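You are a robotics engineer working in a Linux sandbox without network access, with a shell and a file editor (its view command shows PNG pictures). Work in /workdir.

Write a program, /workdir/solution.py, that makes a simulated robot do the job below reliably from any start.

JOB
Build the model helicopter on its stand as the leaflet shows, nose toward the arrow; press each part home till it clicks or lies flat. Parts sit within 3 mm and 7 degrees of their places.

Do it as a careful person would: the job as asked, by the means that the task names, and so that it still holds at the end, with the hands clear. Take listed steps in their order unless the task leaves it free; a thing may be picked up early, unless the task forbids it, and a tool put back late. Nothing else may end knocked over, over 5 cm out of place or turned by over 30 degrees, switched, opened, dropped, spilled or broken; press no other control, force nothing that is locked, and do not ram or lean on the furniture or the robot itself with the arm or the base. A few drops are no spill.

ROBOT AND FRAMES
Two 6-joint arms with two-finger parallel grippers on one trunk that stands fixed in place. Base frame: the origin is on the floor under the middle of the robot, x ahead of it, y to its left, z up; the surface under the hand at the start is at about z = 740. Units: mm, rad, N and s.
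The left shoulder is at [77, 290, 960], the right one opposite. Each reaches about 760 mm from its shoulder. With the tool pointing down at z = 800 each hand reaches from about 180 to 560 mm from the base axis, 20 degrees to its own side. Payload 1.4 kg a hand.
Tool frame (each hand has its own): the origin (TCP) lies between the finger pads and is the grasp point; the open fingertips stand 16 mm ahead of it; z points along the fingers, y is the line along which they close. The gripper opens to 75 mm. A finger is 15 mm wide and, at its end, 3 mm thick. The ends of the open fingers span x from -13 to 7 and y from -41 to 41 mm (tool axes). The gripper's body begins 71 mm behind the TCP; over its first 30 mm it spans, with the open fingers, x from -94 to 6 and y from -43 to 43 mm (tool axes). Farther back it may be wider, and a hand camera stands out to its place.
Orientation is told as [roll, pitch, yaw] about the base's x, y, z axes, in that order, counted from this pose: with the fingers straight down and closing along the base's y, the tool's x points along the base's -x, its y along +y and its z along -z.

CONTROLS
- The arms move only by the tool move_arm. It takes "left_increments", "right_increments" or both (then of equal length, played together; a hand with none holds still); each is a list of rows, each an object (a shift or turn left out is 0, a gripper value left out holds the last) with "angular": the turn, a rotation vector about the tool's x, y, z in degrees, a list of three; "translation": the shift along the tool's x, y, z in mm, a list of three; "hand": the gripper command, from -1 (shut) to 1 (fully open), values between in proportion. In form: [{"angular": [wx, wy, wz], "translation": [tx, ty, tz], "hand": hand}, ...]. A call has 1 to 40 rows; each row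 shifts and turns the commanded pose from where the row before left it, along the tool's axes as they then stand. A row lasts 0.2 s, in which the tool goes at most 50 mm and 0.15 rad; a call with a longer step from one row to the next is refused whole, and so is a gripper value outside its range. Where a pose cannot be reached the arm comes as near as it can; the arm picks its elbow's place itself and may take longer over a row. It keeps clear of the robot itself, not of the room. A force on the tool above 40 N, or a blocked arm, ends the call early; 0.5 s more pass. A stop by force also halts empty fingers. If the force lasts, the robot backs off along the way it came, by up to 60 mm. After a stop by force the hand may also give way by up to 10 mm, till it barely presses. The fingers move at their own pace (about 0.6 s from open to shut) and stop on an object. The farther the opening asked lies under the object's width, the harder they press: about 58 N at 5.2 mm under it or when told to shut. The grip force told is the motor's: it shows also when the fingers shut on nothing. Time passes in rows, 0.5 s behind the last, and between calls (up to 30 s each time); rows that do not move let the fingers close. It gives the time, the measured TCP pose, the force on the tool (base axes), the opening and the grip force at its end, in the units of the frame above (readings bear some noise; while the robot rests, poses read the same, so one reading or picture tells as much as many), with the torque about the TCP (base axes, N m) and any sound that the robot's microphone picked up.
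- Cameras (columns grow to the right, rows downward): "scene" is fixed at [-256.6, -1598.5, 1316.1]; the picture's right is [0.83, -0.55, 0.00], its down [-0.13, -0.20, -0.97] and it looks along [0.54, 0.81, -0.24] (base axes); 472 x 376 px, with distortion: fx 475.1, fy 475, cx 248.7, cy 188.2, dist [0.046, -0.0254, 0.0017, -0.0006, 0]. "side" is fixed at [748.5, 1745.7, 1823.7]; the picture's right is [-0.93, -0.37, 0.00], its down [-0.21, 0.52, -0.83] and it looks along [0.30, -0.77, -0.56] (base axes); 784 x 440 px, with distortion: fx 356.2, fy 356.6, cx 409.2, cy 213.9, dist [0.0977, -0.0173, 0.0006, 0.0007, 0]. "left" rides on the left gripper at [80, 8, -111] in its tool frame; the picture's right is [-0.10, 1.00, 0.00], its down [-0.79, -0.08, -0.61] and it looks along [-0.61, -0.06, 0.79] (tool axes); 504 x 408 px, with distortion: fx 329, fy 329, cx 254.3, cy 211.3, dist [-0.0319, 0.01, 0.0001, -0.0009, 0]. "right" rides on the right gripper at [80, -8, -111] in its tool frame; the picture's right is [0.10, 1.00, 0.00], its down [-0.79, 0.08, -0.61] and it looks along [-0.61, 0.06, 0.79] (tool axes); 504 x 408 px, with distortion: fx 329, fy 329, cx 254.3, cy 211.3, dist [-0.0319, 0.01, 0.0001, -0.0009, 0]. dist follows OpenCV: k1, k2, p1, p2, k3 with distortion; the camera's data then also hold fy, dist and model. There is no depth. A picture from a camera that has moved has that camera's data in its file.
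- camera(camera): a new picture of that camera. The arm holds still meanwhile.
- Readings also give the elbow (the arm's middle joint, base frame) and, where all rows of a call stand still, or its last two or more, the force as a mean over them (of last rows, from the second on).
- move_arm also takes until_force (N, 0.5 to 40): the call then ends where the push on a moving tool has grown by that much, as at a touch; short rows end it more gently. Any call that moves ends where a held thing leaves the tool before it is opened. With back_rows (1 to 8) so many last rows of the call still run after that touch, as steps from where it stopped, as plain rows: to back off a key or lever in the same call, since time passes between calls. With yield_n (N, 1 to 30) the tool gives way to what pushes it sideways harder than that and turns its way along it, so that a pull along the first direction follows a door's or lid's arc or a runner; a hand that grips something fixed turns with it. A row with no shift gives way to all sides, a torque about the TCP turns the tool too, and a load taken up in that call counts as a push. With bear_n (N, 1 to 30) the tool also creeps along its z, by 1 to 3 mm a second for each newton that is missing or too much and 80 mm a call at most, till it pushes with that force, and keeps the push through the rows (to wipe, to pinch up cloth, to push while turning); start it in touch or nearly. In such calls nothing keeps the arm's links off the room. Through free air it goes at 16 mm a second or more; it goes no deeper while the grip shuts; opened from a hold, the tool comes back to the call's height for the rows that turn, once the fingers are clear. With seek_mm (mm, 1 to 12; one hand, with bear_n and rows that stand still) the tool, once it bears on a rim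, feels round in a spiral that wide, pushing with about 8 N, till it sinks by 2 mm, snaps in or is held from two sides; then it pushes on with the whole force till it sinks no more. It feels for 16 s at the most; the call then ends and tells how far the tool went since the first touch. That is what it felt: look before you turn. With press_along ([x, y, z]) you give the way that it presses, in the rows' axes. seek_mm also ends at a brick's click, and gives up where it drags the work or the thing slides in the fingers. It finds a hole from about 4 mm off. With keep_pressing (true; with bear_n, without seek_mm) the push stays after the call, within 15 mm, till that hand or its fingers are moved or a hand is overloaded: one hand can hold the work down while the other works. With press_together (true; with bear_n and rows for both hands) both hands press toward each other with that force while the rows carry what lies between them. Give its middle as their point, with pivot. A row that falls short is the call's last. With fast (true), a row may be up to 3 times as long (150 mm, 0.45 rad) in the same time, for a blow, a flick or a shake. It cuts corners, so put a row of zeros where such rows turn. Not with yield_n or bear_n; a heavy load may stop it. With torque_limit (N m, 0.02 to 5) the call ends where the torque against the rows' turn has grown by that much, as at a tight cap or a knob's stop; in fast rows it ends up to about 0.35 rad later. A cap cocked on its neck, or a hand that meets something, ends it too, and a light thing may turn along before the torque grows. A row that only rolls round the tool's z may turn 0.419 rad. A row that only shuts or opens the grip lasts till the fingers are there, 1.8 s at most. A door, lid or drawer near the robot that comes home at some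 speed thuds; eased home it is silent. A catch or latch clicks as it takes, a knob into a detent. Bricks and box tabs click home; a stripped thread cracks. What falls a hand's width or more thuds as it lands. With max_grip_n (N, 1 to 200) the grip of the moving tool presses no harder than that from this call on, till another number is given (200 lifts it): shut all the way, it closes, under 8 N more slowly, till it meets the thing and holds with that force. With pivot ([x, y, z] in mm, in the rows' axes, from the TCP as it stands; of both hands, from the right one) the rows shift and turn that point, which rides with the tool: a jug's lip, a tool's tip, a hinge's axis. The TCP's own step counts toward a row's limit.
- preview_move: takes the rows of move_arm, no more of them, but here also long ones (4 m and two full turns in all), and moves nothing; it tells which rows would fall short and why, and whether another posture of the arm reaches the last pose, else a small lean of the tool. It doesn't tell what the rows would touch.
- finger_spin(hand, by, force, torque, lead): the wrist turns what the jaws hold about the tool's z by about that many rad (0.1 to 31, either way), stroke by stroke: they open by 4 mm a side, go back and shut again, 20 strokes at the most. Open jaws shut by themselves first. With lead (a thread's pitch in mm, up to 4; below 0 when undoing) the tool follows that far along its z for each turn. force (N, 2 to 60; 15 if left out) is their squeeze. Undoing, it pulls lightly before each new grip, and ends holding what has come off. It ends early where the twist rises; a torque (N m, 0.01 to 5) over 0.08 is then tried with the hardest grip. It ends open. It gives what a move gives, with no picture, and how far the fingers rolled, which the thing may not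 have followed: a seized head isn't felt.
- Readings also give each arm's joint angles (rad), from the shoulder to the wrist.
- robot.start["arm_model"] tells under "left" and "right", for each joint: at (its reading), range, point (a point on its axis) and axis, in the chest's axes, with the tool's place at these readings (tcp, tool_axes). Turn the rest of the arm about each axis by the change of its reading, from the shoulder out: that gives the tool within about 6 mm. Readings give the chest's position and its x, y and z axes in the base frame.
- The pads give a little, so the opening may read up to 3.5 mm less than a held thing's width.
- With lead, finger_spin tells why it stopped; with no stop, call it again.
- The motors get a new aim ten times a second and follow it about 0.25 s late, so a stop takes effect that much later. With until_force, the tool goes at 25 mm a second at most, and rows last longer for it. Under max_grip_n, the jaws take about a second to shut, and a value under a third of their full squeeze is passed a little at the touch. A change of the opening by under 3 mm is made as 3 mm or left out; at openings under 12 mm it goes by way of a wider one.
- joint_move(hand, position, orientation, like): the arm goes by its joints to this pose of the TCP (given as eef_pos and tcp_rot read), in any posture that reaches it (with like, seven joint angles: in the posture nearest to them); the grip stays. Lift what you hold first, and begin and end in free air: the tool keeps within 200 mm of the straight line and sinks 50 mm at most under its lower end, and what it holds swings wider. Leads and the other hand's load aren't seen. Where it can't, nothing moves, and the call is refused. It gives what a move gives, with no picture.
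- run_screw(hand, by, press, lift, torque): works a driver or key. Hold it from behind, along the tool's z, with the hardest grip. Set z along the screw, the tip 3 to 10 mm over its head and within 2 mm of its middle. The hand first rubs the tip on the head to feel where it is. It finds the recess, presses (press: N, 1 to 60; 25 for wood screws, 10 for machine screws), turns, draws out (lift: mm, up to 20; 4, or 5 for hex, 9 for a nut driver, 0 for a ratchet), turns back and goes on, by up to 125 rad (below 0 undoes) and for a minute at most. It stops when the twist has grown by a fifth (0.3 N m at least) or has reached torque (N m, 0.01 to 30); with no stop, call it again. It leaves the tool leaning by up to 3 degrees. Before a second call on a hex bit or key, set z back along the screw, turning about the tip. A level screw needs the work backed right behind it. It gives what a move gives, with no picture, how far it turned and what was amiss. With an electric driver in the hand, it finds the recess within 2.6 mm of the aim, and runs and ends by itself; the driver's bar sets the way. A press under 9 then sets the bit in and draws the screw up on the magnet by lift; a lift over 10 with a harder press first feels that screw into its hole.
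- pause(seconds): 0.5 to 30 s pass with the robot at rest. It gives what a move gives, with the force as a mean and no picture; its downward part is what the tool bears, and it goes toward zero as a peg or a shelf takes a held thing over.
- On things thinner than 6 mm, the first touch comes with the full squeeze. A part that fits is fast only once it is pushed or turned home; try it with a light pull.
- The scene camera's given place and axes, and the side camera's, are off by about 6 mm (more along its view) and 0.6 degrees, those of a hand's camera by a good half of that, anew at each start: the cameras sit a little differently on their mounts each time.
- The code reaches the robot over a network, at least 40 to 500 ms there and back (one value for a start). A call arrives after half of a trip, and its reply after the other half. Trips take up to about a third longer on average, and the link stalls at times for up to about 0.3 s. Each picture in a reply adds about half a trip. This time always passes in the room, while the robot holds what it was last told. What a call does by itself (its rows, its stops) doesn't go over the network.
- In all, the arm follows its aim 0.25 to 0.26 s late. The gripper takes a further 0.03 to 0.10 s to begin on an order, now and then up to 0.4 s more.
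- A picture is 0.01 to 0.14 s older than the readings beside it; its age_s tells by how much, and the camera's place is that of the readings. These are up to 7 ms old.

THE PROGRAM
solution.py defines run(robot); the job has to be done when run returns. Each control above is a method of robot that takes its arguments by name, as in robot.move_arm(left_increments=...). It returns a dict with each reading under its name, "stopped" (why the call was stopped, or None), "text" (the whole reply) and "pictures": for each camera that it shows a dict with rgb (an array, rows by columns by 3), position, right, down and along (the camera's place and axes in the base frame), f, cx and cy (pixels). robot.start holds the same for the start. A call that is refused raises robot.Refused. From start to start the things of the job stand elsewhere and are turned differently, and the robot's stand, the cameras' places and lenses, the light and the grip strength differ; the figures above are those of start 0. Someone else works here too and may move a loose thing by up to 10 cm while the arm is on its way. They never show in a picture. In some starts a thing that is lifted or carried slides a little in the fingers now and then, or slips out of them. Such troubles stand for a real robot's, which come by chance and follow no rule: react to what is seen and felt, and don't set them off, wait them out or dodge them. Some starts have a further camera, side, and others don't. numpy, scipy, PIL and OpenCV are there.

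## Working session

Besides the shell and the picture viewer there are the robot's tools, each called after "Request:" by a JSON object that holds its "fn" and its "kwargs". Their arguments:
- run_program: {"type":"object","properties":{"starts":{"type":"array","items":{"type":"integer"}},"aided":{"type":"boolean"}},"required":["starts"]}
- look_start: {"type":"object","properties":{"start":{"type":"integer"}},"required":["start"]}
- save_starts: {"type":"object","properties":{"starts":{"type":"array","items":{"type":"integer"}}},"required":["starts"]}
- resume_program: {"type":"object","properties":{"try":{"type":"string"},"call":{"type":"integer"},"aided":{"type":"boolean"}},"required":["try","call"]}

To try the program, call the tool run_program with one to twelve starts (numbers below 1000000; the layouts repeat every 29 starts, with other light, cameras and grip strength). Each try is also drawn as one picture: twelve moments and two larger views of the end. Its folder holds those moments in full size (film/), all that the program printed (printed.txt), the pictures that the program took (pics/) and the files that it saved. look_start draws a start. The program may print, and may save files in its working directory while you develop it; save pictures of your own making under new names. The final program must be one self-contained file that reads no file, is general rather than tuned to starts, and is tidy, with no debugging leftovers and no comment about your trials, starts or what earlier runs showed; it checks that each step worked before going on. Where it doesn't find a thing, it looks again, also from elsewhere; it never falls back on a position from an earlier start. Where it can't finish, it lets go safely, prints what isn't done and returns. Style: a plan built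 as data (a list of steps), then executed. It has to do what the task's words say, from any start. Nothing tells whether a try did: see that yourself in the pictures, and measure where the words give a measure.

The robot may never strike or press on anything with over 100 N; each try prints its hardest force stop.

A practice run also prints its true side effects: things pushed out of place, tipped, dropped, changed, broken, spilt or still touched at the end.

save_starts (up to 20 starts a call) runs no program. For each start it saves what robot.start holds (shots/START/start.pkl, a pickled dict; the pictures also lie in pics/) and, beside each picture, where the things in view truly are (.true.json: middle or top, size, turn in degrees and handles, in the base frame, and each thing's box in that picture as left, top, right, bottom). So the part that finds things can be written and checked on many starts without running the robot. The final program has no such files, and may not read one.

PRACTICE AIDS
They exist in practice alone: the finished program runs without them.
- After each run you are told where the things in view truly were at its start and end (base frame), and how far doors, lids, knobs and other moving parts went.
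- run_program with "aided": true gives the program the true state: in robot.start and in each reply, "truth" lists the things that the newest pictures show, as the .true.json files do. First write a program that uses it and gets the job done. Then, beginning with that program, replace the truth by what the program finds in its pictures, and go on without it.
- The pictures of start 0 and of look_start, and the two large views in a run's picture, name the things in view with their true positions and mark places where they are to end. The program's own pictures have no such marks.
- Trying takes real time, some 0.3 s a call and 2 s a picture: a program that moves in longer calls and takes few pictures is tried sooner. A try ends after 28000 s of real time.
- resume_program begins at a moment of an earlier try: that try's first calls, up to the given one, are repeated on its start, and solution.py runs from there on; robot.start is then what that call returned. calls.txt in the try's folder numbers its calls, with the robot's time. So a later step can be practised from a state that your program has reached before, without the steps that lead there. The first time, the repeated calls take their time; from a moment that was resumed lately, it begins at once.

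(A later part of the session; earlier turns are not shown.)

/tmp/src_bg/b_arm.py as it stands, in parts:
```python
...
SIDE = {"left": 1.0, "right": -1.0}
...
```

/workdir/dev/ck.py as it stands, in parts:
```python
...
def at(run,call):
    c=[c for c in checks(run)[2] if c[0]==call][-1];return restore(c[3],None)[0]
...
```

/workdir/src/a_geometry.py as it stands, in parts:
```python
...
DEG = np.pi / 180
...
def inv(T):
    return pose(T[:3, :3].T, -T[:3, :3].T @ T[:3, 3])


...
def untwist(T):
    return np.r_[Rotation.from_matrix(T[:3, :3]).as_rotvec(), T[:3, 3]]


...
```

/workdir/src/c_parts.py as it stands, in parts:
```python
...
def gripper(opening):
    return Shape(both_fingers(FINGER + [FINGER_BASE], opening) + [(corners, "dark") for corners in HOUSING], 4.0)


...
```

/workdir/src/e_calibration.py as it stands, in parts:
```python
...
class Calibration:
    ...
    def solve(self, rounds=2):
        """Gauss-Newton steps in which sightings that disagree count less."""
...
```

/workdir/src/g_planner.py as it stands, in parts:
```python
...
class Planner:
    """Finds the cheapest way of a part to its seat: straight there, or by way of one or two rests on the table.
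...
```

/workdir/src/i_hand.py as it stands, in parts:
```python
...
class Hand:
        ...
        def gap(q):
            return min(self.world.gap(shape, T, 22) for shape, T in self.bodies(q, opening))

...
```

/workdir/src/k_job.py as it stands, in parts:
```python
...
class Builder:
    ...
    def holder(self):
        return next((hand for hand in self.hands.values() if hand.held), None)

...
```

```bash
cd /workdir; cat src/i_hand.py src/j_fitting.py
```

```text
from h_sight import *
# ---------------------------------------------------------------- moving a hand

PARKED = np.array([-0.7, -0.3, 2.0, 1.3, np.pi / 2, 0])
GRIP_FORCE = 40
STIFFNESS = np.array([75, 75, 70, 10, 10, 8]) * 1000.0  # N mm / rad, joint by joint


class Trouble(Exception):
    """A move did not go as planned."""


class Dropped(Trouble):
    """The part has left the fingers."""


class Hand:
    def __init__(self, robot, side, world):
        self.robot, self.side, self.world, self.cal = robot, side, world, world.cal
        self.held, self.parked, self.sounds, self.bias = None, False, "", np.zeros(6)
        self.table = table_colour([robot.start["pictures"][side]["rgb"]])
        self.note(robot.start)
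        self.aim = self.q

    def note(self, reply):
        side = self.side
        R = Rotation.from_euler("xyz", reply[side + "_tcp_rot"]).as_matrix() @ FINGERS_DOWN
        self.q = backward(side, pose(R, reply[side + "_eef_pos"]))[0] + self.bias
        self.opening = max(0.0, reply[side + "_gripper_width"])
        self.force = np.array(reply.get(side + "_mean force", reply[side + "_contact_force"]))
        self.stopped, self.short = reply.get("stopped"), "out of reach" in reply["text"]
        self.sounds += "".join(line for line in reply["text"].splitlines() if line.startswith("heard"))
        CLOCK[0] = reply["time"]  # DEV
        for line in reply["text"].split("\n"):  # DEV
            if line and not line.startswith(("left_", "right_", "left joints", "right joints", "time", "chest", "head", "stops so far")): log("   >", line[:200].split("; the commanded")[0])  # DEV

    @property
    def T(self):
        return self.cal.tool(self.side, self.q)

    def play(self, rows, **options):
        for first in range(0, len(rows), 40):
            self.note(self.robot.move_arm(**{self.side + "_increments": rows[first:first + 40]}, **options))
            if self.held and "left the tool" in (self.stopped or ""):
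                raise Dropped()
            if self.stopped or self.short:
                return

    def follow(self, postures, pace=45.0, start=None, wait=2, **options):
        """Goes in straight lines through the poses of these joint readings, by so many mm a row."""
        rows, last = [], forward(self.side, self.q if start is None else start)
        for goal in (forward(self.side, q) for q in postures):
            way, start = untwist(inv(last) @ goal), last
            count = int(max(norm(way[3:]) / pace, norm(way[:3]) / (0.0031 * pace))) + 1
            for i in range(count):
                step = untwist(inv(last) @ start @ twist(way * (i + 1) / count))
                rows.append({"angular": (step[:3] / DEG).tolist(), "translation": step[3:].tolist()})
                last = last @ twist(step)
        self.parked = False
        self.play(rows + [{}] * wait, **options)
        self.aim = self.q if self.stopped or self.short else postures[-1]

    def posture(self, T):
        return np.clip(self.cal.reading(self.side, T)[0], JOINT_LOW, JOINT_HIGH)

    def line(self, T, pace=12.0, **options):
        self.follow([self.posture(T)], pace, **options)

    def miss(self, T):
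        return (T - self.T)[:3, 3]

    def home_in(self, T, across, upright):
        """Corrects for the joints' give until the tool is this near to a pose."""
        for _ in range(5):
            miss = self.miss(T)
            if norm(miss[:2]) < across and abs(miss[2]) < upright and norm(untwist(inv(self.T) @ T)[:3]) < 0.8 * DEG:
                break
            self.line(lifted(T, -0.4 * miss[2]))

    def bodies(self, q, opening):
        T = self.cal.tool(self.side, q)
        return [(gripper(round(opening)), T)] + ([(self.held.kind.shape, T @ inv(self.held.grip))] if self.held else [])

    def outline(self, q, opening):
        return np.vstack([move(T, shape.vertices) for shape, T in self.bodies(q, opening)])

    def raised(self, q, height, inward):
        """A posture like q with everything above a height, drawn toward the shoulder by a share of the rise."""
        T, rise = forward(self.side, q), max(0, height - self.outline(q, self.opening)[:, 2].min())
        back = unit((shoulder(self.side) - T[:3, 3]) * (1, 1, 0))
        q = backward(self.side, shift(*(rise * (UP + inward * back))) @ T)[0] if rise else q
        return np.clip(q, JOINT_LOW + (0.02, 0.02, 0.12, 0.02, 0.02, 0.02), JOINT_HIGH - 0.02)

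    def route(self, goal, opening):
        """Postures from here to a goal by the lowest way that keeps clear of everything."""
        def gap(q):
            return min(self.world.gap(shape, T, 22) for shape, T in self.bodies(q, opening))

        ends = [(forward(self.side, q)[:3, 3], gap(q), self.outline(q, opening)[:, 2].min()) for q in (self.q, goal)]
        crowding = max(self.world.crowding(self.outline(q, opening)) for q in (self.q, goal))
        best = np.inf, []
        for height, inward in product(np.arange(self.world.safe_height, TABLE + 260, 35), (0.1, 0.6, 1.3)):
            corners = [self.q, self.raised(self.q, height, inward), self.raised(goal, height, inward), goal]
            legs = [np.linspace(a, b, int(np.abs((b - a) * (1.6, 1.6, 1.3, 1, 1, 1)).max() / 0.075) + 2)[1:]
                    for a, b in zip(corners, corners[1:])]
            cost = (height - self.world.safe_height) / 400
            for q in np.vstack(legs):
                points, place = self.outline(q, opening), forward(self.side, q)[:3, 3]
                wanted = min([22] + [there + 0.15 * norm(place - end) - 1.5 for end, there, _ in ends])
                floor = min([self.world.safe_height - 12] + [low + 0.4 * norm((place - end)[:2]) - 4 for end, _, low in ends])
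                cost += (max(0, wanted - gap(q)) / 3) ** 2 + (max(0, floor - points[:, 2].min()) / 10) ** 2
                cost += 0.2 * max(0, self.world.crowding(points) - crowding)
                if cost > best[0]:
                    break
            best = min(best, (cost, list(np.vstack(legs))), key=lambda option: option[0])
            if best[0] < 0.1 + (height - self.world.safe_height) / 400:
                break
        if best[0] > 1: log("route cost", best[0])  # DEV
        return best[1]

    def travel(self, T, opening=None):
        """Goes through free air to a tool pose; the empty fingers take an opening."""
        goal, opening = self.posture(T), self.opening if self.held or opening is None else opening
        if opening < self.opening - 3:
            self.open(opening)
        for near in (12, 25, 25):
            direct = norm(self.miss(T)) < near and np.abs(goal - self.q).max() < near / 80
            self.follow([goal] if direct else self.route(goal, self.opening), 20 if direct else 45)
            if self.stopped:
                raise Trouble("the %s hand met something on its way" % self.side)
            if direct or norm(self.miss(T)) < 5:
                break
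        else:
            raise Trouble("the %s hand cannot reach its goal" % self.side)
        if opening > self.opening + 3:
            self.open(opening)

    def widest(self, T):
        """The widest opening, for the best view, that leaves room round the fingers at a tool pose."""
        return next((opening for opening in (75, 55, 40) if self.world.gap(gripper(opening), T, 7) >= 7
                     and hull_points(T, opening)[:, 2].min() > TABLE + 7), None)

    def park(self):
        if not self.parked:
            self.travel(self.cal.tool(self.side, PARKED))
            self.parked = True

    def open(self, width):
        self.play([{"hand": float(np.clip(width / 37.5 - 1, -1, 1))}])

    def shut(self):
        self.play([{"hand": -1.0}], max_grip_n=GRIP_FORCE)

    def release(self, margin):
        self.held = None
        self.open(self.opening + margin)

    def picture(self):
        """A picture from the hand at rest; the hand's readings are brought into line with the camera's."""
        for _ in range(4):
            data = self.robot.camera(camera=self.side)["pictures"][self.side]
            picture = Picture(data, self.side, self.opening, self.table, self.held)
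            if norm((forward(self.side, picture.q) - forward(self.side, self.q - self.bias))[:3, 3]) < 1.8:
                break
            log("moving")  # DEV
            self.note(self.robot.pause(seconds=0.5))
        self.bias, self.aim, self.q = self.bias + picture.q - self.q, self.aim + picture.q - self.q, picture.q
        picture.number = len(SHOTS); SHOTS.append(dict(truth=self.robot.truth, data=data, side=self.side, opening=self.opening, table=self.table, time=CLOCK[0]))  # DEV
        return picture

    def give(self, force):
        """How far the soft joints must be aimed beyond their readings for the held part's foot to push with a force."""
        T, points, axes = chain(self.side, self.q)
        return np.cross(axes, move(T, inv(self.held.grip)[:3, 3]) - points) @ force / STIFFNESS

    def lean(self, T, force, pace=4.0):
        """Aims at a tool pose and, beyond it, at a push with a force."""
        self.follow([self.posture(T) + self.give(force)], pace, self.aim)

    def bear(self, force):
        """Brings the downward push up to a force."""
        self.follow([self.aim + self.give((self.force[2] - force) * UP)], 5.0, self.aim, 3)

    def relax(self):
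        """Brings the arm's aim back to where the tool is, so that it no longer pushes."""
        for _ in range(3):
            self.follow([self.q], 8.0, self.aim)
            if self.force[2] < 2.5:
                break
SHOTS = []  # DEV
from i_hand import *
# ---------------------------------------------------------------- fitting a part by feel

FLEX = 0.25  # mm that the readings sink for each newton without the part moving
TOUCH = 2.3


class Fitting:
    """One try at putting the held part into its seat."""

    def __init__(self, hand, step, seat):
        self.hand, self.step, self.seat, self.tool = hand, step, seat, seat @ hand.held.grip

    def offset(self):
        return (self.hand.T @ inv(self.hand.held.grip) - self.seat)[:3, 3]

    def height(self):
        return self.offset()[2] + FLEX * max(0, self.hand.force[2])

    def inside(self):
        return self.height() < max(self.step.entry - 4, self.step.entry / 2)

    def state(self, tag, *a):  # DEV
        x = untwist(inv(self.seat) @ self.hand.T @ inv(self.hand.held.grip))  # DEV
        log(tag, x[:3] / DEG, self.offset(), "h", self.height(), "F", self.hand.force, *a)  # DEV

    def land(self):
        """Lowers the part till it touches; tells whether it has gone in."""
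        hand = self.hand
        for height in (8, 5, 2.5, -3, -6):
            hand.follow([hand.posture(lifted(self.tool, self.step.entry + height))], 3, hand.aim if height < 0 else None)
            if height < 3: self.state("land")  # DEV
            if hand.force[2] > (1.5 if height < 0 else 2.5):
                break
        return self.inside()

    def feel(self, reach, legs=14):
        """Rubs the part lightly to and fro over the rim, in a star; tells whether it has dropped in."""
        hand, rim = self.hand, self.height()
        push, drag, bias = TOUCH, 0.8, np.zeros(3)
        start = np.arctan2(-self.offset()[1], -self.offset()[0])
        for leg in range(legs):
            spot = reach * rz(start + leg * 160 * DEG)[:, 0]
            way = unit((spot - self.offset()) * (1, 1, 0))
            hand.lean(shift(*spot) @ lifted(self.tool, rim), drag * way + bias - push * UP)
            self.state("leg", spot[:2], "drag", drag, "push", push)  # DEV
            if self.height() < rim - 2.2:
                return True
            miss = (spot - self.offset()) * (1, 1, 0)
            drag = np.clip(drag + 0.12 * miss @ way, 0, 2.5)
            bias += 0.06 * miss
            push += 0.5 * (TOUCH - hand.force[2])
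        return False

    def slide(self):
        """Slides the part down as far as it goes lightly; tells whether it is past the rim."""
        hand = self.hand
        for _ in range(6):
            before = self.height()
            if before < 2.5:
                break
            hand.follow([hand.posture(lifted(self.tool, max(before - 30, -2)))], 3, hand.aim, 3, until_force=10)
            self.state("slide")  # DEV
            if self.height() > before - 3:
                break
        return self.inside()

    def press(self):
        """Presses harder and harder; tells whether the part has clicked or, if it is not one that does, lies flat."""
        hand = self.hand
        for force in (6, 12, 17, 22, 27, 32) if self.step.clicks is not False else (6, 12):
            hand.bear(force)
            self.state("press %d" % force)  # DEV
            if hand.sounds:
                break
        hand.relax()
        self.state("relaxed")  # DEV
        return bool(hand.sounds) or not self.step.clicks and self.height() < 2.5

    def withdraw(self):
        self.hand.relax()
        self.hand.line(lifted(self.tool, self.step.entry + 13), 6)
```

```bash
cd /workdir; cat src/k_job.py src/z_dev.py
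```

```text
from j_fitting import *
# ---------------------------------------------------------------- the job

# Tool poses from which the left hand overlooks its half of the table: x, y, z, heading and lean; the right one mirrors them.
OVERLOOKS = [(240, 130, 980, 0, 0), (390, 110, 970, 0, 0), (490, 110, 950, -10, 12), (490, 400, 950, 10, 12),
             (390, 430, 970, 0, 0), (240, 440, 980, 0, 0)]
SEARCH_ORDER = [[FRAME], [GEAR], [CANOPY], [UPPER_ROTOR], [LOWER_ROTOR], [BLOCK, BLOCK_WITH_SHAFT], [SHAFT], [TAIL],
                [BATTERY], [FLYBAR], [MOTOR], [MOTOR], [RECEIVER], [SWASHPLATE], [SPACER]]


class Builder:
    def __init__(self, robot):
        self.world = World()
        self.cal, self.sight = self.world.cal, Sight(self.world)
        self.hands = {side: Hand(robot, side, self.world) for side in SIDE}
        self.early_moves_left = {step: 4 for step in PLAN}

    def use(self, side):
        """One hand at work, with the other out of its way."""
        for hand in self.hands.values():
            if hand.side != side:
                hand.park()
        return self.hands[side]

    def holder(self):
        return next((hand for hand in self.hands.values() if hand.held), None)

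    # ---- looking round

    def overlook(self, hand, places=OVERLOOKS):
        pictures, s = [], SIDE[hand.side]
        for x, y, z, heading, lean in places:
            hand.travel(pose(rz(s * heading * DEG) @ ry(-lean * DEG) @ FINGERS_DOWN, (x, s * y, z)), 75)
            pictures.append(hand.picture())
        return pictures

    def viewpoints(self, hand, point, distances):
        """Postures from which the hand's camera has a point in plain view, with the gripper clear of the table."""
        mount, toward = self.cal.mount(hand.side), point - shoulder(hand.side)
        sight = mount[:3, :3] @ (0, -0.25, 0.97)
        tools = []
        for heading, lean, distance in product(np.arange(-100, 101, 20), (-25, -10, 5, 20, 35), distances):
            R = rz(np.arctan2(toward[1], toward[0]) + heading * DEG) @ ry(-lean * DEG) @ FINGERS_DOWN
            tools.append(pose(R, point - R @ (mount[:3, 3] + distance * sight)))
        tools = np.array(tools)
        postures, room = self.cal.reading(hand.side, tools)
        points = hull_points(tools, 75.0)
        good = (room > 0.1) & (points[..., 2].min(1) > self.world.safe_height - 5) & (self.world.crowding(points) < 0.3)
        good &= (points[..., 0] < 640 + 0.6 * (points[..., 2] - TABLE)).all(1)
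        return list(postures[good])

    def calibrate(self, hand):
        """Looks at the stand from postures that differ as much as they can."""
        postures = self.viewpoints(hand, self.world.stand.T[:3, 3], (260, 320))
        chosen = [postures[len(postures) // 2]]
        while len(chosen) < 6:
            chosen.append(max(postures, key=lambda q: norm(np.array(chosen) - q).min()))
        for q, opening in zip(sorted(chosen, key=lambda q: q[5]), (75, 50, 26, 12, 50, 75)):
            hand.travel(self.cal.tool(hand.side, q), opening)
            picture = hand.picture()
            self.sight.learn_mount(picture)
            self.sight.measure(picture, self.world.stand)

    def survey(self):
        """Finds the stand, learns the arms' errors on it, and finds the parts."""
        pictures = []
        for side in SIDE:
            hand = self.use(side)
            own = self.overlook(hand, OVERLOOKS[::-1])
            hand.table = table_colour([picture.rgb for picture in own])
            for picture in own:
                picture.table = hand.table
            self.sight.learn_mount(own[0])
            if not self.world.stand:
                self.sight.find_model(own)
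            pictures += own
        if not self.world.stand:
            raise Trouble("the stand is nowhere to be seen")
        for side in reversed(SIDE):
            self.calibrate(self.use(side))
        for kinds in SEARCH_ORDER:
            if kinds != [SHAFT] or not self.world.loose(SHAFT):
                self.sight.find(kinds, pictures)
        self.sight.map_ground(pictures)
        self.world.safe_height = TABLE + 65

    def confirm(self, hand, part):
        """Whether a loose part is where it was thought to be; if not, it is looked for nearby."""
        picture, before = hand.picture(), part.T
        if self.sight.measure(picture, part):
            return norm(part.kind.offset(before, part.T)[3:]) < 8
        log("not there")  # DEV
        self.world.things.remove(part)
        self.sight.find([part.kind], [picture], before[:3, 3], 130, tumbled=True)
        return False

    def search(self, kind):
        """Looks over the whole table for a part."""
        pictures = []
        for side in sorted(SIDE, key=lambda side: self.hands[side].parked):
            pictures += self.overlook(self.use(side))
            if self.sight.find([kind], pictures, tumbled=True):
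                return
        raise Trouble("the %s is nowhere to be seen" % kind.name)

    # ---- handling

    def approach(self, side, part, tool):
        """Goes over a tool pose at a part and looks; gives how the part's place was corrected, or None."""
        hand, before, above = self.use(side), part.T, backed(tool, HOVER)
        hand.travel(above, hand.widest(above) or 25)
        return part.kind.nearest(part.T, before) @ inv(before) if self.confirm(hand, part) else None

    def retreat(self, hand):
        """Draws the open hand off a part and opens it wide for a look."""
        hand.line(backed(hand.T, HOVER))
        if (hand.widest(hand.T) or 0) > hand.opening + 3:
            hand.open(hand.widest(hand.T))

    def swing(self, part, swing):
        hand, correction = self.hands[swing.side], self.approach(swing.side, part, swing.tool)
        if correction is not None:
            hand.open(0)
            hand.line(lifted(correction @ swing.tool, 2), until_force=8)
            hand.home_in(correction @ swing.tool, 2, 1.5)
            hand.line(correction @ swing.end, 8, until_force=12)
            log("swung", hand.miss(correction @ swing.end), hand.stopped)  # DEV
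            self.world.things.remove(part)
            self.retreat(hand)
            self.sight.find([part.kind], [hand.picture()], part.T[:3, 3], 100)

    def take(self, step, part, pick):
        hand, correction = self.hands[pick.side], self.approach(pick.side, part, pick.tool)
        if correction is None:
            return
        tool = correction @ pick.tool
        hand.open(pick.opening)
        hand.home_in(backed(tool, HOVER), 1.5, 6)
        hand.line(tool, until_force=12)
        log("down", hand.miss(tool), hand.stopped, hand.force)  # DEV
        if norm(hand.miss(tool)) < 6:
            hand.home_in(tool, 1.2, 1.2)
            hand.shut()
            log("shut", hand.miss(tool), "width", hand.opening, pick.width, hand.force)  # DEV
            hand.held = self.sight.measure_grip(hand.picture(), step, part, pick)
        if not hand.held:
            self.world.mishaps.append((part.kind, pick.grip))
            hand.open(pick.opening)
            self.retreat(hand)
            self.confirm(hand, part)
            return
        self.world.things.remove(part)
        sunk = self.world.gap(part.kind.shape, part.T, 1) < 0
        hand.line(lifted(hand.T, HOVER + 15 * sunk))

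    def check_grip(self, hand, picture):
        """Whether the part still sits in the hand about as it did."""
        before = hand.held.grip
        if hand.opening < hand.held.width - 4.5:
            raise Dropped()
        self.sight.follow_grip(picture, hand.held)
        change = hand.held.kind.offset(inv(before), inv(hand.held.grip))
        return norm(change[:3]) < 6 * DEG and norm(change[3:]) < 4

    def leave(self, pick):
        """Puts the held part down on the table."""
        hand = self.hands[pick.side]
        hand.travel(lifted(pick.tool, 20))
        if not self.check_grip(hand, hand.picture()):
            return
        part, tool = Thing(hand.held.kind, pick.part), pick.part @ hand.held.grip
        hand.line(lifted(tool, 6))
        for depth in (2, 5, 8):
            hand.follow([hand.posture(lifted(tool, -depth))], 3, hand.aim, 3)
            if hand.force[2] > 1.5:
                break
        hand.relax()
        log("set down", depth, hand.miss(tool), hand.stopped, hand.force)  # DEV
        hand.release(TAKE_MARGIN)
        self.world.things.append(part)
        self.retreat(hand)
        self.confirm(hand, part)

    def seat(self, step, pick):
        """Tries a few times to put the held part into its seat; if that fails, it has to be taken anew."""
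        hand = self.hands[pick.side]
        hand.travel(lifted(pick.tool, step.entry + 12))
        for reach in (2.5, 3, 4, 5):
            picture, hand.sounds = hand.picture(), ""
            if not self.check_grip(hand, picture):
                return
            model = self.sight.fit_model(picture)
            if not model:
                self.sight.find_model(self.overlook(hand))
                return
            seat = step.kind.nearest(self.sight.seat(picture, model, step), pick.part)
            if norm((seat - pick.part)[:3, 3]) > 10:
                return
            fitting = Fitting(hand, step, seat)
            if (fitting.land() or fitting.feel(reach)) and fitting.slide() and fitting.press():
                hand.release(LEAVE_MARGIN)
                self.world.build(step)
                self.retreat(hand)
                picture = hand.picture()
                model = self.sight.fit_model(picture)
                if model: log("RESULT", step.kind.name, step.kind.offset(self.sight.seat(picture, model, step), self.sight.fit_part(picture, model, self.world.fitted[-1], 4)) / ([DEG] * 3 + [1] * 3))  # DEV
                return
            fitting.withdraw()
        self.world.mishaps.append((step.kind, hand.held.planned))
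        hand.held.fits = False

    # ---- the steps

    def early_moves(self):
        """A later step's part that the growing model would shut in, with the moves that fetch it in time."""
        world = self.world
        for step in PLAN[len(world.fitted) + 1:]:
            first = world.steps_before(step)
            if not self.early_moves_left[step] or any(other.kind is step.kind for other in PLAN[PLAN.index(step) + 1:]):
                continue
            for part in world.loose(step.kind):
                if part.later is None:
                    part.later = Planner(world.after(first, part), step, part).solve()[0]
                if part.later > 15:
                    cost, moves = Planner(world, step, part).solve()
                    if cost < part.later - 1.5 and (cost < 17 or len(first) == 1
                                                    or cost < Planner(world.after(first[:1], part), step, part).solve()[0] - 0.3):
                        self.early_moves_left[step] -= 1
                        return step, part, moves

    def next_moves(self, step):
        """What to do next on the way to this step's end: a step, its loose part if none is held, and the moves."""
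        if self.holder():
            held = self.holder().held
            return held.step, None, Planner(self.world, held.step, held=held).solve()[1]
        if not self.world.loose(step.kind):
            self.search(step.kind)
        ways = ((*Planner(self.world, step, part).solve(), part) for part in self.world.loose(step.kind))
        return self.early_moves() or (step, *min(ways, key=lambda way: way[0])[:0:-1])

    def act(self, step, part, moves):
        """Makes the first of the moves."""
        log("==", step.kind.name, describe(moves))  # DEV
        if not moves:
            raise Trouble("no way was found to bring the %s to its place" % step.kind.name)
        if isinstance(moves[0], Swing):
            self.swing(part, moves[0])
        elif part:
            self.take(step, part, moves[0])
        elif moves[0].station.seat:
            self.seat(step, moves[0])
        else:
            self.leave(moves[0])

    def do(self, step):
        """Works till the step's part is home."""
        troubles = 0
        for _ in range(30):
            if step in PLAN[:len(self.world.fitted)]:
                return
            checkpoint(self)  # DEV
            try:
                self.act(*self.next_moves(step))
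            except Dropped:
                log("DROPPED")  # DEV
                self.holder().held = None
            except Trouble as trouble:
                log("TROUBLE", trouble)  # DEV
                troubles += 1
                if troubles > 1:
                    raise
        raise Trouble("the %s would not go into its place" % step.kind.name)

    def stand_clear(self):
        for hand in sorted(self.hands.values(), key=lambda hand: hand.parked):
            hand.park()


def describe(moves):  # DEV
    lean = lambda T: '%+d' % (np.degrees(np.arccos(-T[2, 2])) * (-1 if T[2, 0] > 0 else 1)) + ('/t%d' % np.degrees(np.arcsin(T[2, 1])) if abs(T[2, 1]) > .05 else '')  # DEV
    return ' '.join('SW:' + a.side[0] + lean(a.tool) if isinstance(a, Swing) else a.side[0] + lean(a.tool) + ('s%d' % (a.skew / DEG) if a.skew else '') + 'w%d' % a.width for a in moves)  # DEV


def run(robot):
    builder = begin(robot)  # DEV
    try:
        if not RESUME:  # DEV
            builder.survey()
        for step in PLAN[:STEPS]:
            builder.do(step)
        builder.stand_clear()
    except Trouble as trouble:
        print("Not done:", trouble)
    except Exception:  # DEV
        import traceback; traceback.print_exc(file=__import__("sys").stdout)  # DEV
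    finish()  # DEV
from k_job import *  # DEV
STEPS, RESUME, CHECKS, CALLS = 14, None, [], [0]  # DEV
import io, base64, zlib  # DEV
class Counter:  # DEV
    def __init__(self, robot): self.r, self.start = robot, robot.start  # DEV
    def __getattr__(self, name):  # DEV
        def call(**a):  # DEV
            CALLS[0] += 1  # DEV
            reply = getattr(self.r, name)(**a); self.truth = reply.get("truth")  # DEV
            return reply  # DEV
        return call  # DEV
def checkpoint(builder):  # DEV
    names = {id(k): n for n, k in globals().items() if isinstance(k, Kind) or n in ("Builder", "World", "Calibration", "Thing", "Landmark", "Sight", "Hand", "Held", "Fitted")}; names.update({id(s): i for i, s in enumerate(PLAN)})  # DEV
    class P(pickle.Pickler):  # DEV
        def persistent_id(self, o): return "robot" if isinstance(o, Counter) else names.get(id(o))  # DEV
    f = io.BytesIO(); P(f).dump((builder, CALLS[0], CLOCK[0]))  # DEV
    CHECKS.append((CALLS[0], len(builder.world.fitted), bool(builder.holder()), zlib.compress(f.getvalue()))); log("CHECK", CALLS[0])  # DEV
def restore(blob, robot):  # DEV
    class U(pickle.Unpickler):  # DEV
        def persistent_load(self, n): return robot if n == "robot" else PLAN[n] if isinstance(n, int) else globals()[n]  # DEV
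    return U(io.BytesIO(zlib.decompress(blob))).load()  # DEV
def begin(robot):  # DEV
    robot = Counter(robot); OUT[0] = open("log.txt", "w")  # DEV
    if not RESUME: return Builder(robot)  # DEV
    builder, CALLS[0], CLOCK[0] = restore(base64.b64decode(RESUME), robot)  # DEV
    return builder  # DEV
def finish():  # DEV
    pickle.dump((SHOTS, EVENTS, CHECKS), open("log.pkl", "wb")); print("cpu %.0f, time %.0f, calls %d, pictures %d" % (time.process_time(), CLOCK[0], CALLS[0], len(SHOTS)))  # DEV
```

```bash
cd /workdir; ls runs | tail -12; ls dev; cat dev/sm.py dev/tr.py dev/pr.sh dev/ck.py dev/lv.py
```

```text
018_start2
019_start0
019_start2
020_start0
020_start2
021_start0
022_start0
022_start1
022_start2
022_start3
022_start5
022_start6
012_start0.dim.pkl
012_start0.pkl
012_start1.dim.pkl
012_start1.pkl
012_start2.dim.pkl
012_start2.pkl
012_start20.dim.pkl
012_start20.pkl
D.pkl
ck.py
cols.pkl
cols.py
det.py
det2.py
det3.py
dimfit.py
ffit.py
heldtest.py
lv.py
names.py
o0.txt
ov.py
pdbg.py
plantest.py
pm.py
pmap.py
pr.sh
resid.py
scene.py
slidetest.py
sm.py
st.py
t1.py
tr.py
zoom.py
"""python dev/sm.py RUNPREFIX [from-kind]: one line per move"""
import sys,glob,re
for f in sorted(glob.glob('/workdir/runs/%s*/log.txt'%sys.argv[1])):
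    print('#####',f.split('/')[-2]);out=[];legs=0;on=len(sys.argv)<3
    def add(s):
        if out: out[-1]+=' '+s
    for l in open(f):
        t,l=l[:5].strip(),re.sub(r'\s+',' ',l[6:].strip()).replace('[ ','[').replace(' ]',']').replace('-0. ','0 ').replace('. ',' ').replace('.]',']')
        h=re.search(r' h (\S+)',l)
        if l.startswith('leg'): legs+=1;continue
        if legs: add('L%d'%legs);legs=0
        if l.startswith('CHECK'): ck=l[6:]
        elif l.startswith('=='): on=on or sys.argv[2] in l;out.append('%s/%s %s:'%(t,ck,l[3:])) if on else 0
        elif l.startswith('land'):
            if out: out[-1]=re.sub(r' \|\S+$','',out[-1])
            add('|%.0f'%float(h[1]))
        elif l.startswith('slide'):
            if out: out[-1]=re.sub(r' s[-\d]+$','',out[-1])
            add('s%.0f'%float(h[1]))
        elif l.startswith('press'): last=l.split()[1]
        elif l.startswith('relaxed'): add('P%s h%.1f'%(last,float(h[1])))
        elif l.startswith('> heard'): add(l[9:].upper())
        elif l.startswith('RESULT'): add('R'+l[l.index('['):])
        elif l.startswith('grip'): add('q'+l.split(' q ')[1].split()[0])
        elif l.startswith('held q'): hq=l
        elif l.startswith('slid'): add('SLID('+hq[7:]+')')
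        elif l.startswith('down'):
            if 'None' not in l or abs(float(l.split(']')[0].split()[-1]))>5: add(l[:70])
        elif l.startswith(('model','locate','shut','set down','moving')): pass
        elif out: add('{'+l[:90]+'}')
        elif on and not l.startswith('find'): print(t,l[:100])
    print('\n'.join(o[:420] for o in out))
"""python dev/tr.py RUN [kind]: held part relative to the stand, seen vs. truth"""
import sys
sys.path.insert(0,'/workdir/dev')
from lv import *
NAME={'stand':'building stand','battery':'flight battery','spacer':'rotor spacer','frame':'helicopter frame'}
S,E=load(sys.argv[1])
for n,s in enumerate(S):
    ev=[e for e in E if e[1]==n];h=[e for e in ev if e[0]=='held'];m=[e for e in ev if e[0]=='model']
    if not h or not s.get('truth') or (len(sys.argv)>2 and sys.argv[2] not in h[0][2]): continue
    k=KINDS[h[0][2]];tt=[t for t in s['truth'] if t['name']==NAME.get(k.name,k.name)];st=[t for t in s['truth'] if t['name']=='building stand']
    if not tt: continue
    t=max(tt,key=lambda t:t['centre'][2]);out='%3d %5.0f %-8s q%.2f tilt true %s'%(n,s['time'],k.name[:8],h[0][3][0][1],t.get('tilt'))
    if m and st:
        R=inv(m[0][3][0][0])@h[0][3][0][0];c=move(R,k.shape.middle)
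        d=rz(-st[0]['yaw']*DEG)@(np.array(t['centre'])-np.r_[st[0]['centre'][:2],740])
        out+=' seen %.1f  centre err %s yaw err %.1f  model q%.2f n%d'%(np.arccos(R[2,2])/DEG,c-d,(np.arctan2(R[1,0],R[0,0])/DEG-t['yaw']+st[0]['yaw']+90)%180-90,m[0][3][0][1],m[0][3][0][2])
    print(out)
#!/bin/bash
# dev/pr.sh RUN [pattern-from] : compact print
f=$(ls -d /workdir/runs/$1*|head -1)/log.txt
grep -v -e " find .*" $f | sed -e 's/  */ /g' -e 's/\[ /[/g' -e 's/-0\. /0 /g' -e 's/\([0-9]\)\. /\1 /g' -e 's/\([0-9]\)\.\]/\1]/g' | cut -c1-170
"""helpers to open checkpoints offline"""
import sys,glob
sys.path.insert(0,'/workdir/src');sys.path.insert(0,'/workdir/dev')
from z_dev import *
import z_dev
def checks(run): return pickle.load(open(glob.glob('/workdir/runs/%s*/log.pkl'%run)[0],'rb'))
def at(run,call):
    c=[c for c in checks(run)[2] if c[0]==call][-1];return restore(c[3],None)[0]
def pic(s,held=None): return Picture(s['data'],s['side'],s['opening'],s['table'],held)
"""python dev/lv.py RUN [list] | RUN n1 n2 a-b ... [z=zoom] [raw] [c=cols]: montage of the program's pictures with fits -> v/a.png"""
import sys,pickle
sys.path.insert(0,'/workdir/src')
from h_sight import *
import c_parts
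KINDS={k.name:k for k in vars(c_parts).values() if isinstance(k,Kind)}
KINDS.update({'model%d'%i:model_after(i) for i in range(15)})
def load(run):
    import glob
    f=glob.glob('/workdir/runs/%s*/log.pkl'%run)[0]
    return pickle.load(open(f,'rb'))[:2]
def pic(s):
    return Picture(s['data'],s['side'],s['opening'],s['table'])
def draw(img,p,shape,T,col,z,o=(0,0)):
    k=visible_edges(p,shape,T)
    for u,v in ((p.project(move(T,shape.point[k]))+.5-o)*z-.5):
        cv2.circle(img,(int(round(u)),int(round(v))),1 if z>1.5 else 0,col,-1)
if __name__=='__main__':
    S,E=load(sys.argv[1]);args=sys.argv[2:]
    if not args or args==['list']:
        for i,s in enumerate(S):
            ev=[e for e in E if e[1]==i and e[0]!='judge']
            print(i,'%.0f'%s['time'],s['side'][0],' '.join('%s:%s:%.2f'%(e[0],e[2],e[3][0][1]) for e in ev))
        sys.exit()
    z=float(next((a[2:] for a in args if a.startswith('z=')),1));raw='raw' in args;cols=int(next((a[2:] for a in args if a.startswith('c=')),3))
    out=next((a[2:] for a in args if a.startswith('o=')),'a')
    ns=[]
    for a in args:
        if a[0].isdigit(): ns+=list(range(int(a.split('-')[0]),int(a.split('-')[-1])+1))
    tiles=[]
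    for n in ns:
        s=S[n];p=pic(s);img=np.clip(p.rgb,0,255).astype(np.uint8)
        if 'bright' in args: img=(255*(img/255.)**0.6).astype(np.uint8)
        ev=[e for e in E if e[1]==n and e[0]!='judge' and e[2]];o=np.zeros(2)
        H,W=img.shape[:2]
        if z>1:
            c=p.project(move(inv(CAMERA_MOUNT[s['side']]),np.array([0,0,22.])))
            if 'ev' in args and ev: c=p.project(move(ev[-1][3][0][0],KINDS[ev[-1][2]].shape.middle))
            o=np.clip(np.round(c-np.array([W,H])/z/2),0,[W-W/z,H-H/z]).astype(int)
            img=img[o[1]:o[1]+int(H/z),o[0]:o[0]+int(W/z)]
        img=cv2.resize(img,None,fx=z,fy=z,interpolation=cv2.INTER_CUBIC if z>1 else cv2.INTER_AREA)
        img=cv2.resize(img,(504,408)) if z>=1 and img.shape[:2]!=(408,504) and abs(img.shape[0]-408)<6 and abs(img.shape[1]-504)<6 else img
        if not raw:
            for e in ev:
                T,q,seen,guess=e[3][0]
                if 'guess' in args: draw(img,p,KINDS[e[2]].shape,guess,(255,255,0),z,o)
                draw(img,p,KINDS[e[2]].shape,T,(0,255,0) if e[0] in('held','grip') else (255,0,255) if e[0]=='locate' else (0,255,255),z,o)
        cv2.putText(img,'%d %.0fs %s '%(n,s['time'],s['side'][0])+' '.join('%s %.2f'%(e[2][:6],e[3][0][1]) for e in ev),(3,12),0,0.4,(255,255,255),1)
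        tiles.append(img)
    h,w=max(t.shape[0] for t in tiles),max(t.shape[1] for t in tiles)
    M=np.zeros((h*((len(tiles)+cols-1)//cols),w*min(cols,len(tiles)),3),np.uint8)
    for i,t in enumerate(tiles): M[i//cols*h:i//cols*h+t.shape[0],i%cols*w:i%cols*w+t.shape[1]]=t
    cv2.imwrite('/workdir/v/%s.png'%out,M[...,::-1])
```

```bash
cd /workdir; python dev/sm.py 022_start0 | cut -c1-330
```

```text
##### 022_start0
126/64 landing gear l+14w29 l+14w29: q0.78
174/75 landing gear l+14w29: |9 L1 s4 |9 L1 SNAP P17 h0.7 R[-0.2 -0.3 0 -0.4 0.1 1]
218/101 frame l+14w13 l+14w13: q0.76
233/111 frame l+14w12: |2 SNAP P17 h0.6 R[0 -0.1 0.5 0.1 0.3 0.1]
261/127 motor l+45w18 l-45w18: q0.65
276/137 motor l-44w17: SLID(0.51 0.87 126 [0.6 0.8 0.5 1.6 -0.1 1.9]) |8 L1 SNAP P12 h-0.7 R[-0.1 -0.4 0 0.4 0 -0.6]
307/153 motor r+40w18 r-50w18: q0.68
330/163 motor r-49w17: |9 L13 P12 h1.9 R[0.4 -0.3 0 -0.2 0.3 -0.9]
381/191 receiver r+0w21 r+0w21: down [-0.6 -0.6 -6.7] None [-1 -0.5 0.2]
396/201 receiver r+14w21 r+14w21: q0.85
418/212 receiver r+15w21: |6 L4 SNAP P22 h0.6 R[-0.5 0.2 0.3 1.4 -0.1 1.4]
453/232 battery l+0w23 l+0w23: q0.94
477/242 battery l+0w23: |5 L3 P32 h-0.2 R[0.5 0.1 0 -1.2 -0.5 1.2]
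516/264 main shaft r+49w5 r-54w5: q0.62
540/274 main shaft r-54w4: |22 L1 s2 SNAP P17 h-0.5 R[0.5 0.5 0 0 0.7 0.1]
576/292 canopy l+14w46 l+14w46: q0.79
598/302 canopy l+15w46: |16 L1 s7 P32 h2.1 |18 L1 s2 SNAP P17 h0.6 R[-1.2 -0.5 -0.8 0.1 -0.5 0.9]
663/338 tail boom r+35/t-34w5 r+57/t55w5 r+10w15 r+10w15: q0.69
690/350 tail boom r+57/t54w4 r+10w15 r+10w15:
707/359 tail boom r+10w15 r+10w15: q0.71
724/369 tail boom r+9w15: SLID(0.7 0.79 166 [-0.4 -5.4 0.3 -3.6 0.3 4.1])
734/374 tail boom r+15w15 r+10w15 r+10w15:
753/384 tail boom r+10w15 r+10w15: q0.69
763/392 tail boom r+9w15: SLID(0.69 0.8 165 [-0.8 -3.7 0.3 -2.1 0.2 2.3])
774/396 tail boom r+13w15: |10 L14 |11 L14 |10 L12 s7 |11 L6 s6
926/473 tail boom r+14w15 r-10w15 r-10w15:
946/484 tail boom r-10w15 r-10w15: q0.75
968/495 tail boom r-10w15: SLID(0.74 0.83 81 [-0.7 -7.7 0.5 -3.1 0 2.9])
979/498 tail boom r-2w15: |12 L14 SLID(0.71 0.81 98 [1.6 -3.8 0 -3.2 0 2.9])
1020/521 tail boom r+1w15 r-10w15 r-10w15: {not there} {find tail boom 0.72 0.11 0.22 0.13 0.12 0.22 0.27 0.13 [362.1 -270.7 740]}
1038/531 tail boom r-10w15 r-10w15: q0.7
1054/542 tail boom r-10w15: SLID(0.68 0.77 86 [-0.2 -7.1 0.2 -1.6 0 1])
1063/545 tail boom r-3w15: |11 L6 s9 |9 L10 s5 SLID(0.68 0.82 98 [1.3 -6.6 -0.2 -3.7 0.2 4.1])
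1122/579 tail boom r+3w15 r-10w15 r-10w15: SLID(0.62 0.76 107 [-1.2 13 -0.7 3 -0.1 -2.4])
1131/582 tail boom r-9w15 r-10w15 r-10w15:
1143/591 tail boom r-10w15 r-10w15: q0.64
1153/599 tail boom r-10w15: |8 L2 s1 SNAP P12 h-0.2 R[-0.2 1.6 0.1 0 0.5 -2.1]
1184/616 swashplate r-14w24 r-14w24: q0.84
1202/625 swashplate r-15w22: |61 s4 P32 h-0.2 R[-0.6 0 0 -0.3 0 0.3]
1254/649 lower rotor l+40w17 l+40w17: q0.2
1283/661 lower rotor l+39w16: |51 s2 P32 h1.4 R[3.6 -0.2 12 -3.3 -1.4 2.5]
1334/683 spacer l+25w14 l+25w14: q0.71
1353/693 spacer l+25w14: SLID(0.51 0.67 40 [0 -0.1 0 -0.7 0 2.1]) |37 L1 s2 P32 h1.6 R[0 -0.6 0 0 0.3 0.2]
1396/715 upper rotor r+35w17 r+35w17: q0.16
1420/724 upper rotor r+34w16: {stand moved} |24 L1 s2 P32 h1.6
1470/745 flybar r+29w15 r+29w15: q0.77
1490/755 flybar r+29w14: {find None None}
1522/769 flybar r+30w14: {stand moved} |8 L1 s3 SNAP P12 h1.4 R[0.9 -0.4 0 0.5 0 1]
```

```bash
cd /workdir; python dev/sm.py 022_start2 | cut -c1-300 | head -32; python dev/sm.py 022_start3 canopy| cut -c1-400; python dev/sm.py 022_start5 | cut -c1-300
```

```text
##### 022_start2
141/61 landing gear l+0w29 l+0w29: q0.69
189/71 landing gear l+0w29: SLID(0.67 0.75 455 [0 1.5 -0.1 -0.5 0 -3.3]) |9 L6 s6 |8 L1 s3 SNAP P17 h0.8 R[-0.4 -0.1 -0.1 -0.2 0 1.1]
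244/103 frame l+0w32 l+0w32: q0.67
272/117 frame l+0w31: |2 SNAP P17 h-0.3 R[0.1 -0.6 0.1 0.2 0.1 -0.5]
303/133 motor l+45w18 l-45w18: q0.5
324/143 motor l-44w17: SLID(0.4 0.5 120 [0.1 -0.3 0 1.9 0 2.4]) |11 L14 SLID(0.23 0.42 109 [0.8 0.2 0.6 3.5 -0.3 4.2])
371/166 motor l-44w17: |11 L14 SLID(0.23 0.32 100 [0.2 0 0 6.5 -0.4 -0.3])
411/189 motor l-44w17: |12 L1 s5 P12 h3.9 |18 L3 s12 SLID(0.15 0.32 97 [0.3 0 0.1 3.4 0.2 5.8])
454/215 motor l-44w17: SLID(0.35 0.46 77 [-0.2 0 0 3.5 -0.3 -3])
455/217 motor l-44w17: L14 SLID(0.18 0.33 78 [0.1 0.6 0.6 3.4 -0.4 0.3]) L14 L14 |20 L14
602/295 motor l-45/t-2w17 l+0w18 l+0w18: {not there} {find motor 0.50 [381.5 275.5 740]}
624/307 motor l+0w18 l+0w18: q0.51
646/315 motor l+0w17: |10 L6 s2 P12 h2.1 R[0.9 -0.2 0 -1.2 0.2 0.6]
686/337 motor r-30w18 r+59w18: q0.75
712/345 motor r+59w17: |8 L1 SNAP P12 h0.2 R[-1.9 -0.3 0 -0.9 -4.6 0.2]
747/362 receiver r+25w21 r+25w21: {not there} {find receiver 0.63 0.62 0.34 0.28 0.57 0.17 0.18 0.22 0.32 0.10 [411.7 -324.1 740]}
775/376 receiver r+25w21 r+25w21: q0.66
790/384 receiver r+25w21: |6 L13 SNAP P12 h-0.3 R[-0.4 0.2 -0.1 -0.8 -0.2 0.8]
849/412 battery l+0w23 l+0w23: q0.88
877/422 battery l+0w23: |10 L6 s4 |4 L14 |7 L5 s4 |7 L5 s4
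1007/486 battery l+0w23 l+19w23 l+19w23: SLID(0.76 0.89 62 [0 2.9 0.1 -0.6 0 -3.2])
1025/496 battery l+19w23 l+19w23: q0.86
1042/505 battery l+20w23: SLID(0.72 0.85 68 [0.2 0.3 0.2 -1.8 -0.2 0.7]) |6 L14 |8 L6 s3 |6 L6 P32 h1.1 R[0.1 -0.2 -0.2 1.2 0.5 1.7]
1157/564 main shaft r+15/t14w5 r+4w5 r-45w13 r+59w13: q0.44
1192/578 main shaft r+3w5 r-45w13 r+59w13:
1209/588 main shaft r-45w13 r+59w13: q0.4
1227/597 main shaft r+60w12: SLID(0.46 0.75 195 [0.1 0.2 -0.1 -4.2 0 -1.6])
1236/600 main shaft r+60w12: |24 L14 |24 L14 |24 L11 s6 {> stopped in row 13 (right hand): the arm was blocked} P32 h1.7 SLID(0.27 0.68 197 [0.6 23.4 4.8 -3.7 0 -0.8])
1390/676 main shaft r+36w12: |24 L1 s3 SNAP P17 h0.4 R[-1 0.3 0 -1.3 -1.6 1.2]
1426/695 canopy l-35s-18w46 l-35w46: {not there} {find canopy 0.09 0.50 0.02 0.06 0.06 0.08 0.08 0.04 0.01 0.07 0.08 0.03 [595.4 509.5 740]}
1445/698 canopy l+35s-33w46 l+35w46: {not there} {find canopy 0.49 0.06 0.05 0.07 0.08 0.08 0.12 0.03 0.05 0.09 0.10 [589.3 511.3 740]}
##### 022_start3
796/383 canopy l+10w46 l+10w46: q0.71
818/392 canopy l+10w46: |13 s8 P32 h3.4 |18 L1 s8 P32 h1.2 SLID(0.5 0.62 183 [-1 0 0.6 -2.2 0.2 5.2])
895/429 canopy l+10w46: |11 s4 P32 h2.5 SLID(0.62 0.73 166 [0 -1 -0.2 2.8 -0.2 0.1]) |16 L1 s8 P32 h7.0 |12 s4 P32 h3.5 |17 L1 s7 P32 h6.6
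1027/500 canopy: {TROUBLE no way was found to bring the canopy to its place}
1027/500 canopy: {TROUBLE no way was found to bring the canopy to its place}
##### 022_start5
142/64 motor r+45s33w18 r+45w18 l-40w18 l+50w18: down [-3.3 -1 -6.2] None [-2.6 -1.5 0.7]
203/76 motor r+40s33w18 r+40w18 l-40w18 l+50w18: down [-1.5 -0.8 -5.4] None [-1.8 -1.1 0.1] q0.56
223/87 motor: {TROUBLE no way was found to bring the motor to its place}
223/87 motor: {TROUBLE no way was found to bring the motor to its place}
```

```bash
cd /workdir; cat > /tmp/p1.py <<'E'
import sys
sys.path.insert(0,'/workdir/dev')
from ck import *
for run,call in (('022_start3',500),('022_start5',87)):
    b=at(run,call);h=b.holder();held=h.held
    print(run,held.kind.name,held.side,'grip',untwist(inv(held.planned)@held.grip)/([DEG]*3+[1]*3),held.width,held.fits)
    P=Planner(b.world,held.step,held=held);c,m=P.solve();print(c,len(P.rests))
    hand=list(SIDE).index(held.side)
    print('goal',P.goal.best[hand,-1],P.goal.best.min(1))
    print('rests',np.array([s.best[hand,-1] for s in P.rests]),np.array([(s.grip==len(P.grips)-1).sum() for s in P.rests]))
    print('gap self',held.kind.shape.gap(gripper(round(held.width)+11),held.grip,3.5),held.kind.shape.gap(gripper(round(held.width)+7),held.grip,3.5))
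    print(held.grip)
E
OMP_NUM_THREADS=1 python /tmp/p1.py
```

```text
022_start3 canopy left grip [-1.3 -0.4  0.   0.6 -0.2  6.2] 46.2 False
inf 108
goal inf [0.1 0. ]
rests [inf inf inf inf inf inf inf inf inf inf inf inf inf inf inf inf inf inf inf inf inf inf inf inf inf inf inf inf inf inf inf inf inf inf inf inf inf inf inf inf inf inf inf inf inf inf inf inf inf inf inf inf inf inf
 inf inf inf inf inf inf inf inf inf inf inf inf inf inf inf inf inf inf inf inf inf inf inf inf inf inf inf inf inf inf inf inf inf inf inf inf inf inf inf inf inf inf inf inf inf inf inf inf inf inf inf inf inf inf] [0 0 0 0 0 0 0 0 0 0 0 0 0 0 0 0 0 0 0 0 0 0 0 0 0 0 0 0 0 0 0 0 0 0 0 0 0 0 0 0 0 0 0 0 0 0 0 0 0 0 0 0 0 0 0 0 0 0 0 0 0 0 0 0 0 0 0 0 0 0 0 0 0 0 0 0 0 0 0 0 0 0 0 0 0 0 0 0 0 0 0 0 0 0 0 0 0 0 0 0 0 0 0 0 0 0 0 0]
gap self 3.5 2.965211648305491
[[ 1.   0.  -0.2 20.4]
 [-0.  -1.  -0.   0.2]
 [-0.2  0.  -1.  15.7]
 [ 0.   0.   0.   1. ]]
022_start5 motor right grip [ 0.  -0.1  0.1  1.8 -0.1  0.7] 17.6 True
inf 42
goal inf [0.6 0. ]
rests [inf inf inf inf inf inf inf inf inf inf inf inf inf inf inf inf inf inf inf inf inf inf inf inf inf inf inf inf inf inf inf inf inf inf inf inf inf inf inf inf inf inf] [0 0 0 0 0 0 0 0 0 0 0 0 0 0 0 0 0 0 0 0 0 0 0 0 0 0 0 0 0 0 0 0 0 0 0 0 0 0 0 0 0 0]
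gap self 3.5 3.3152117356464323
[[ 0.6 -0.   0.8 -7.5]
 [ 0.   1.  -0.  -0.1]
 [-0.8  0.   0.6  6.3]
 [ 0.   0.   0.   1. ]]
```

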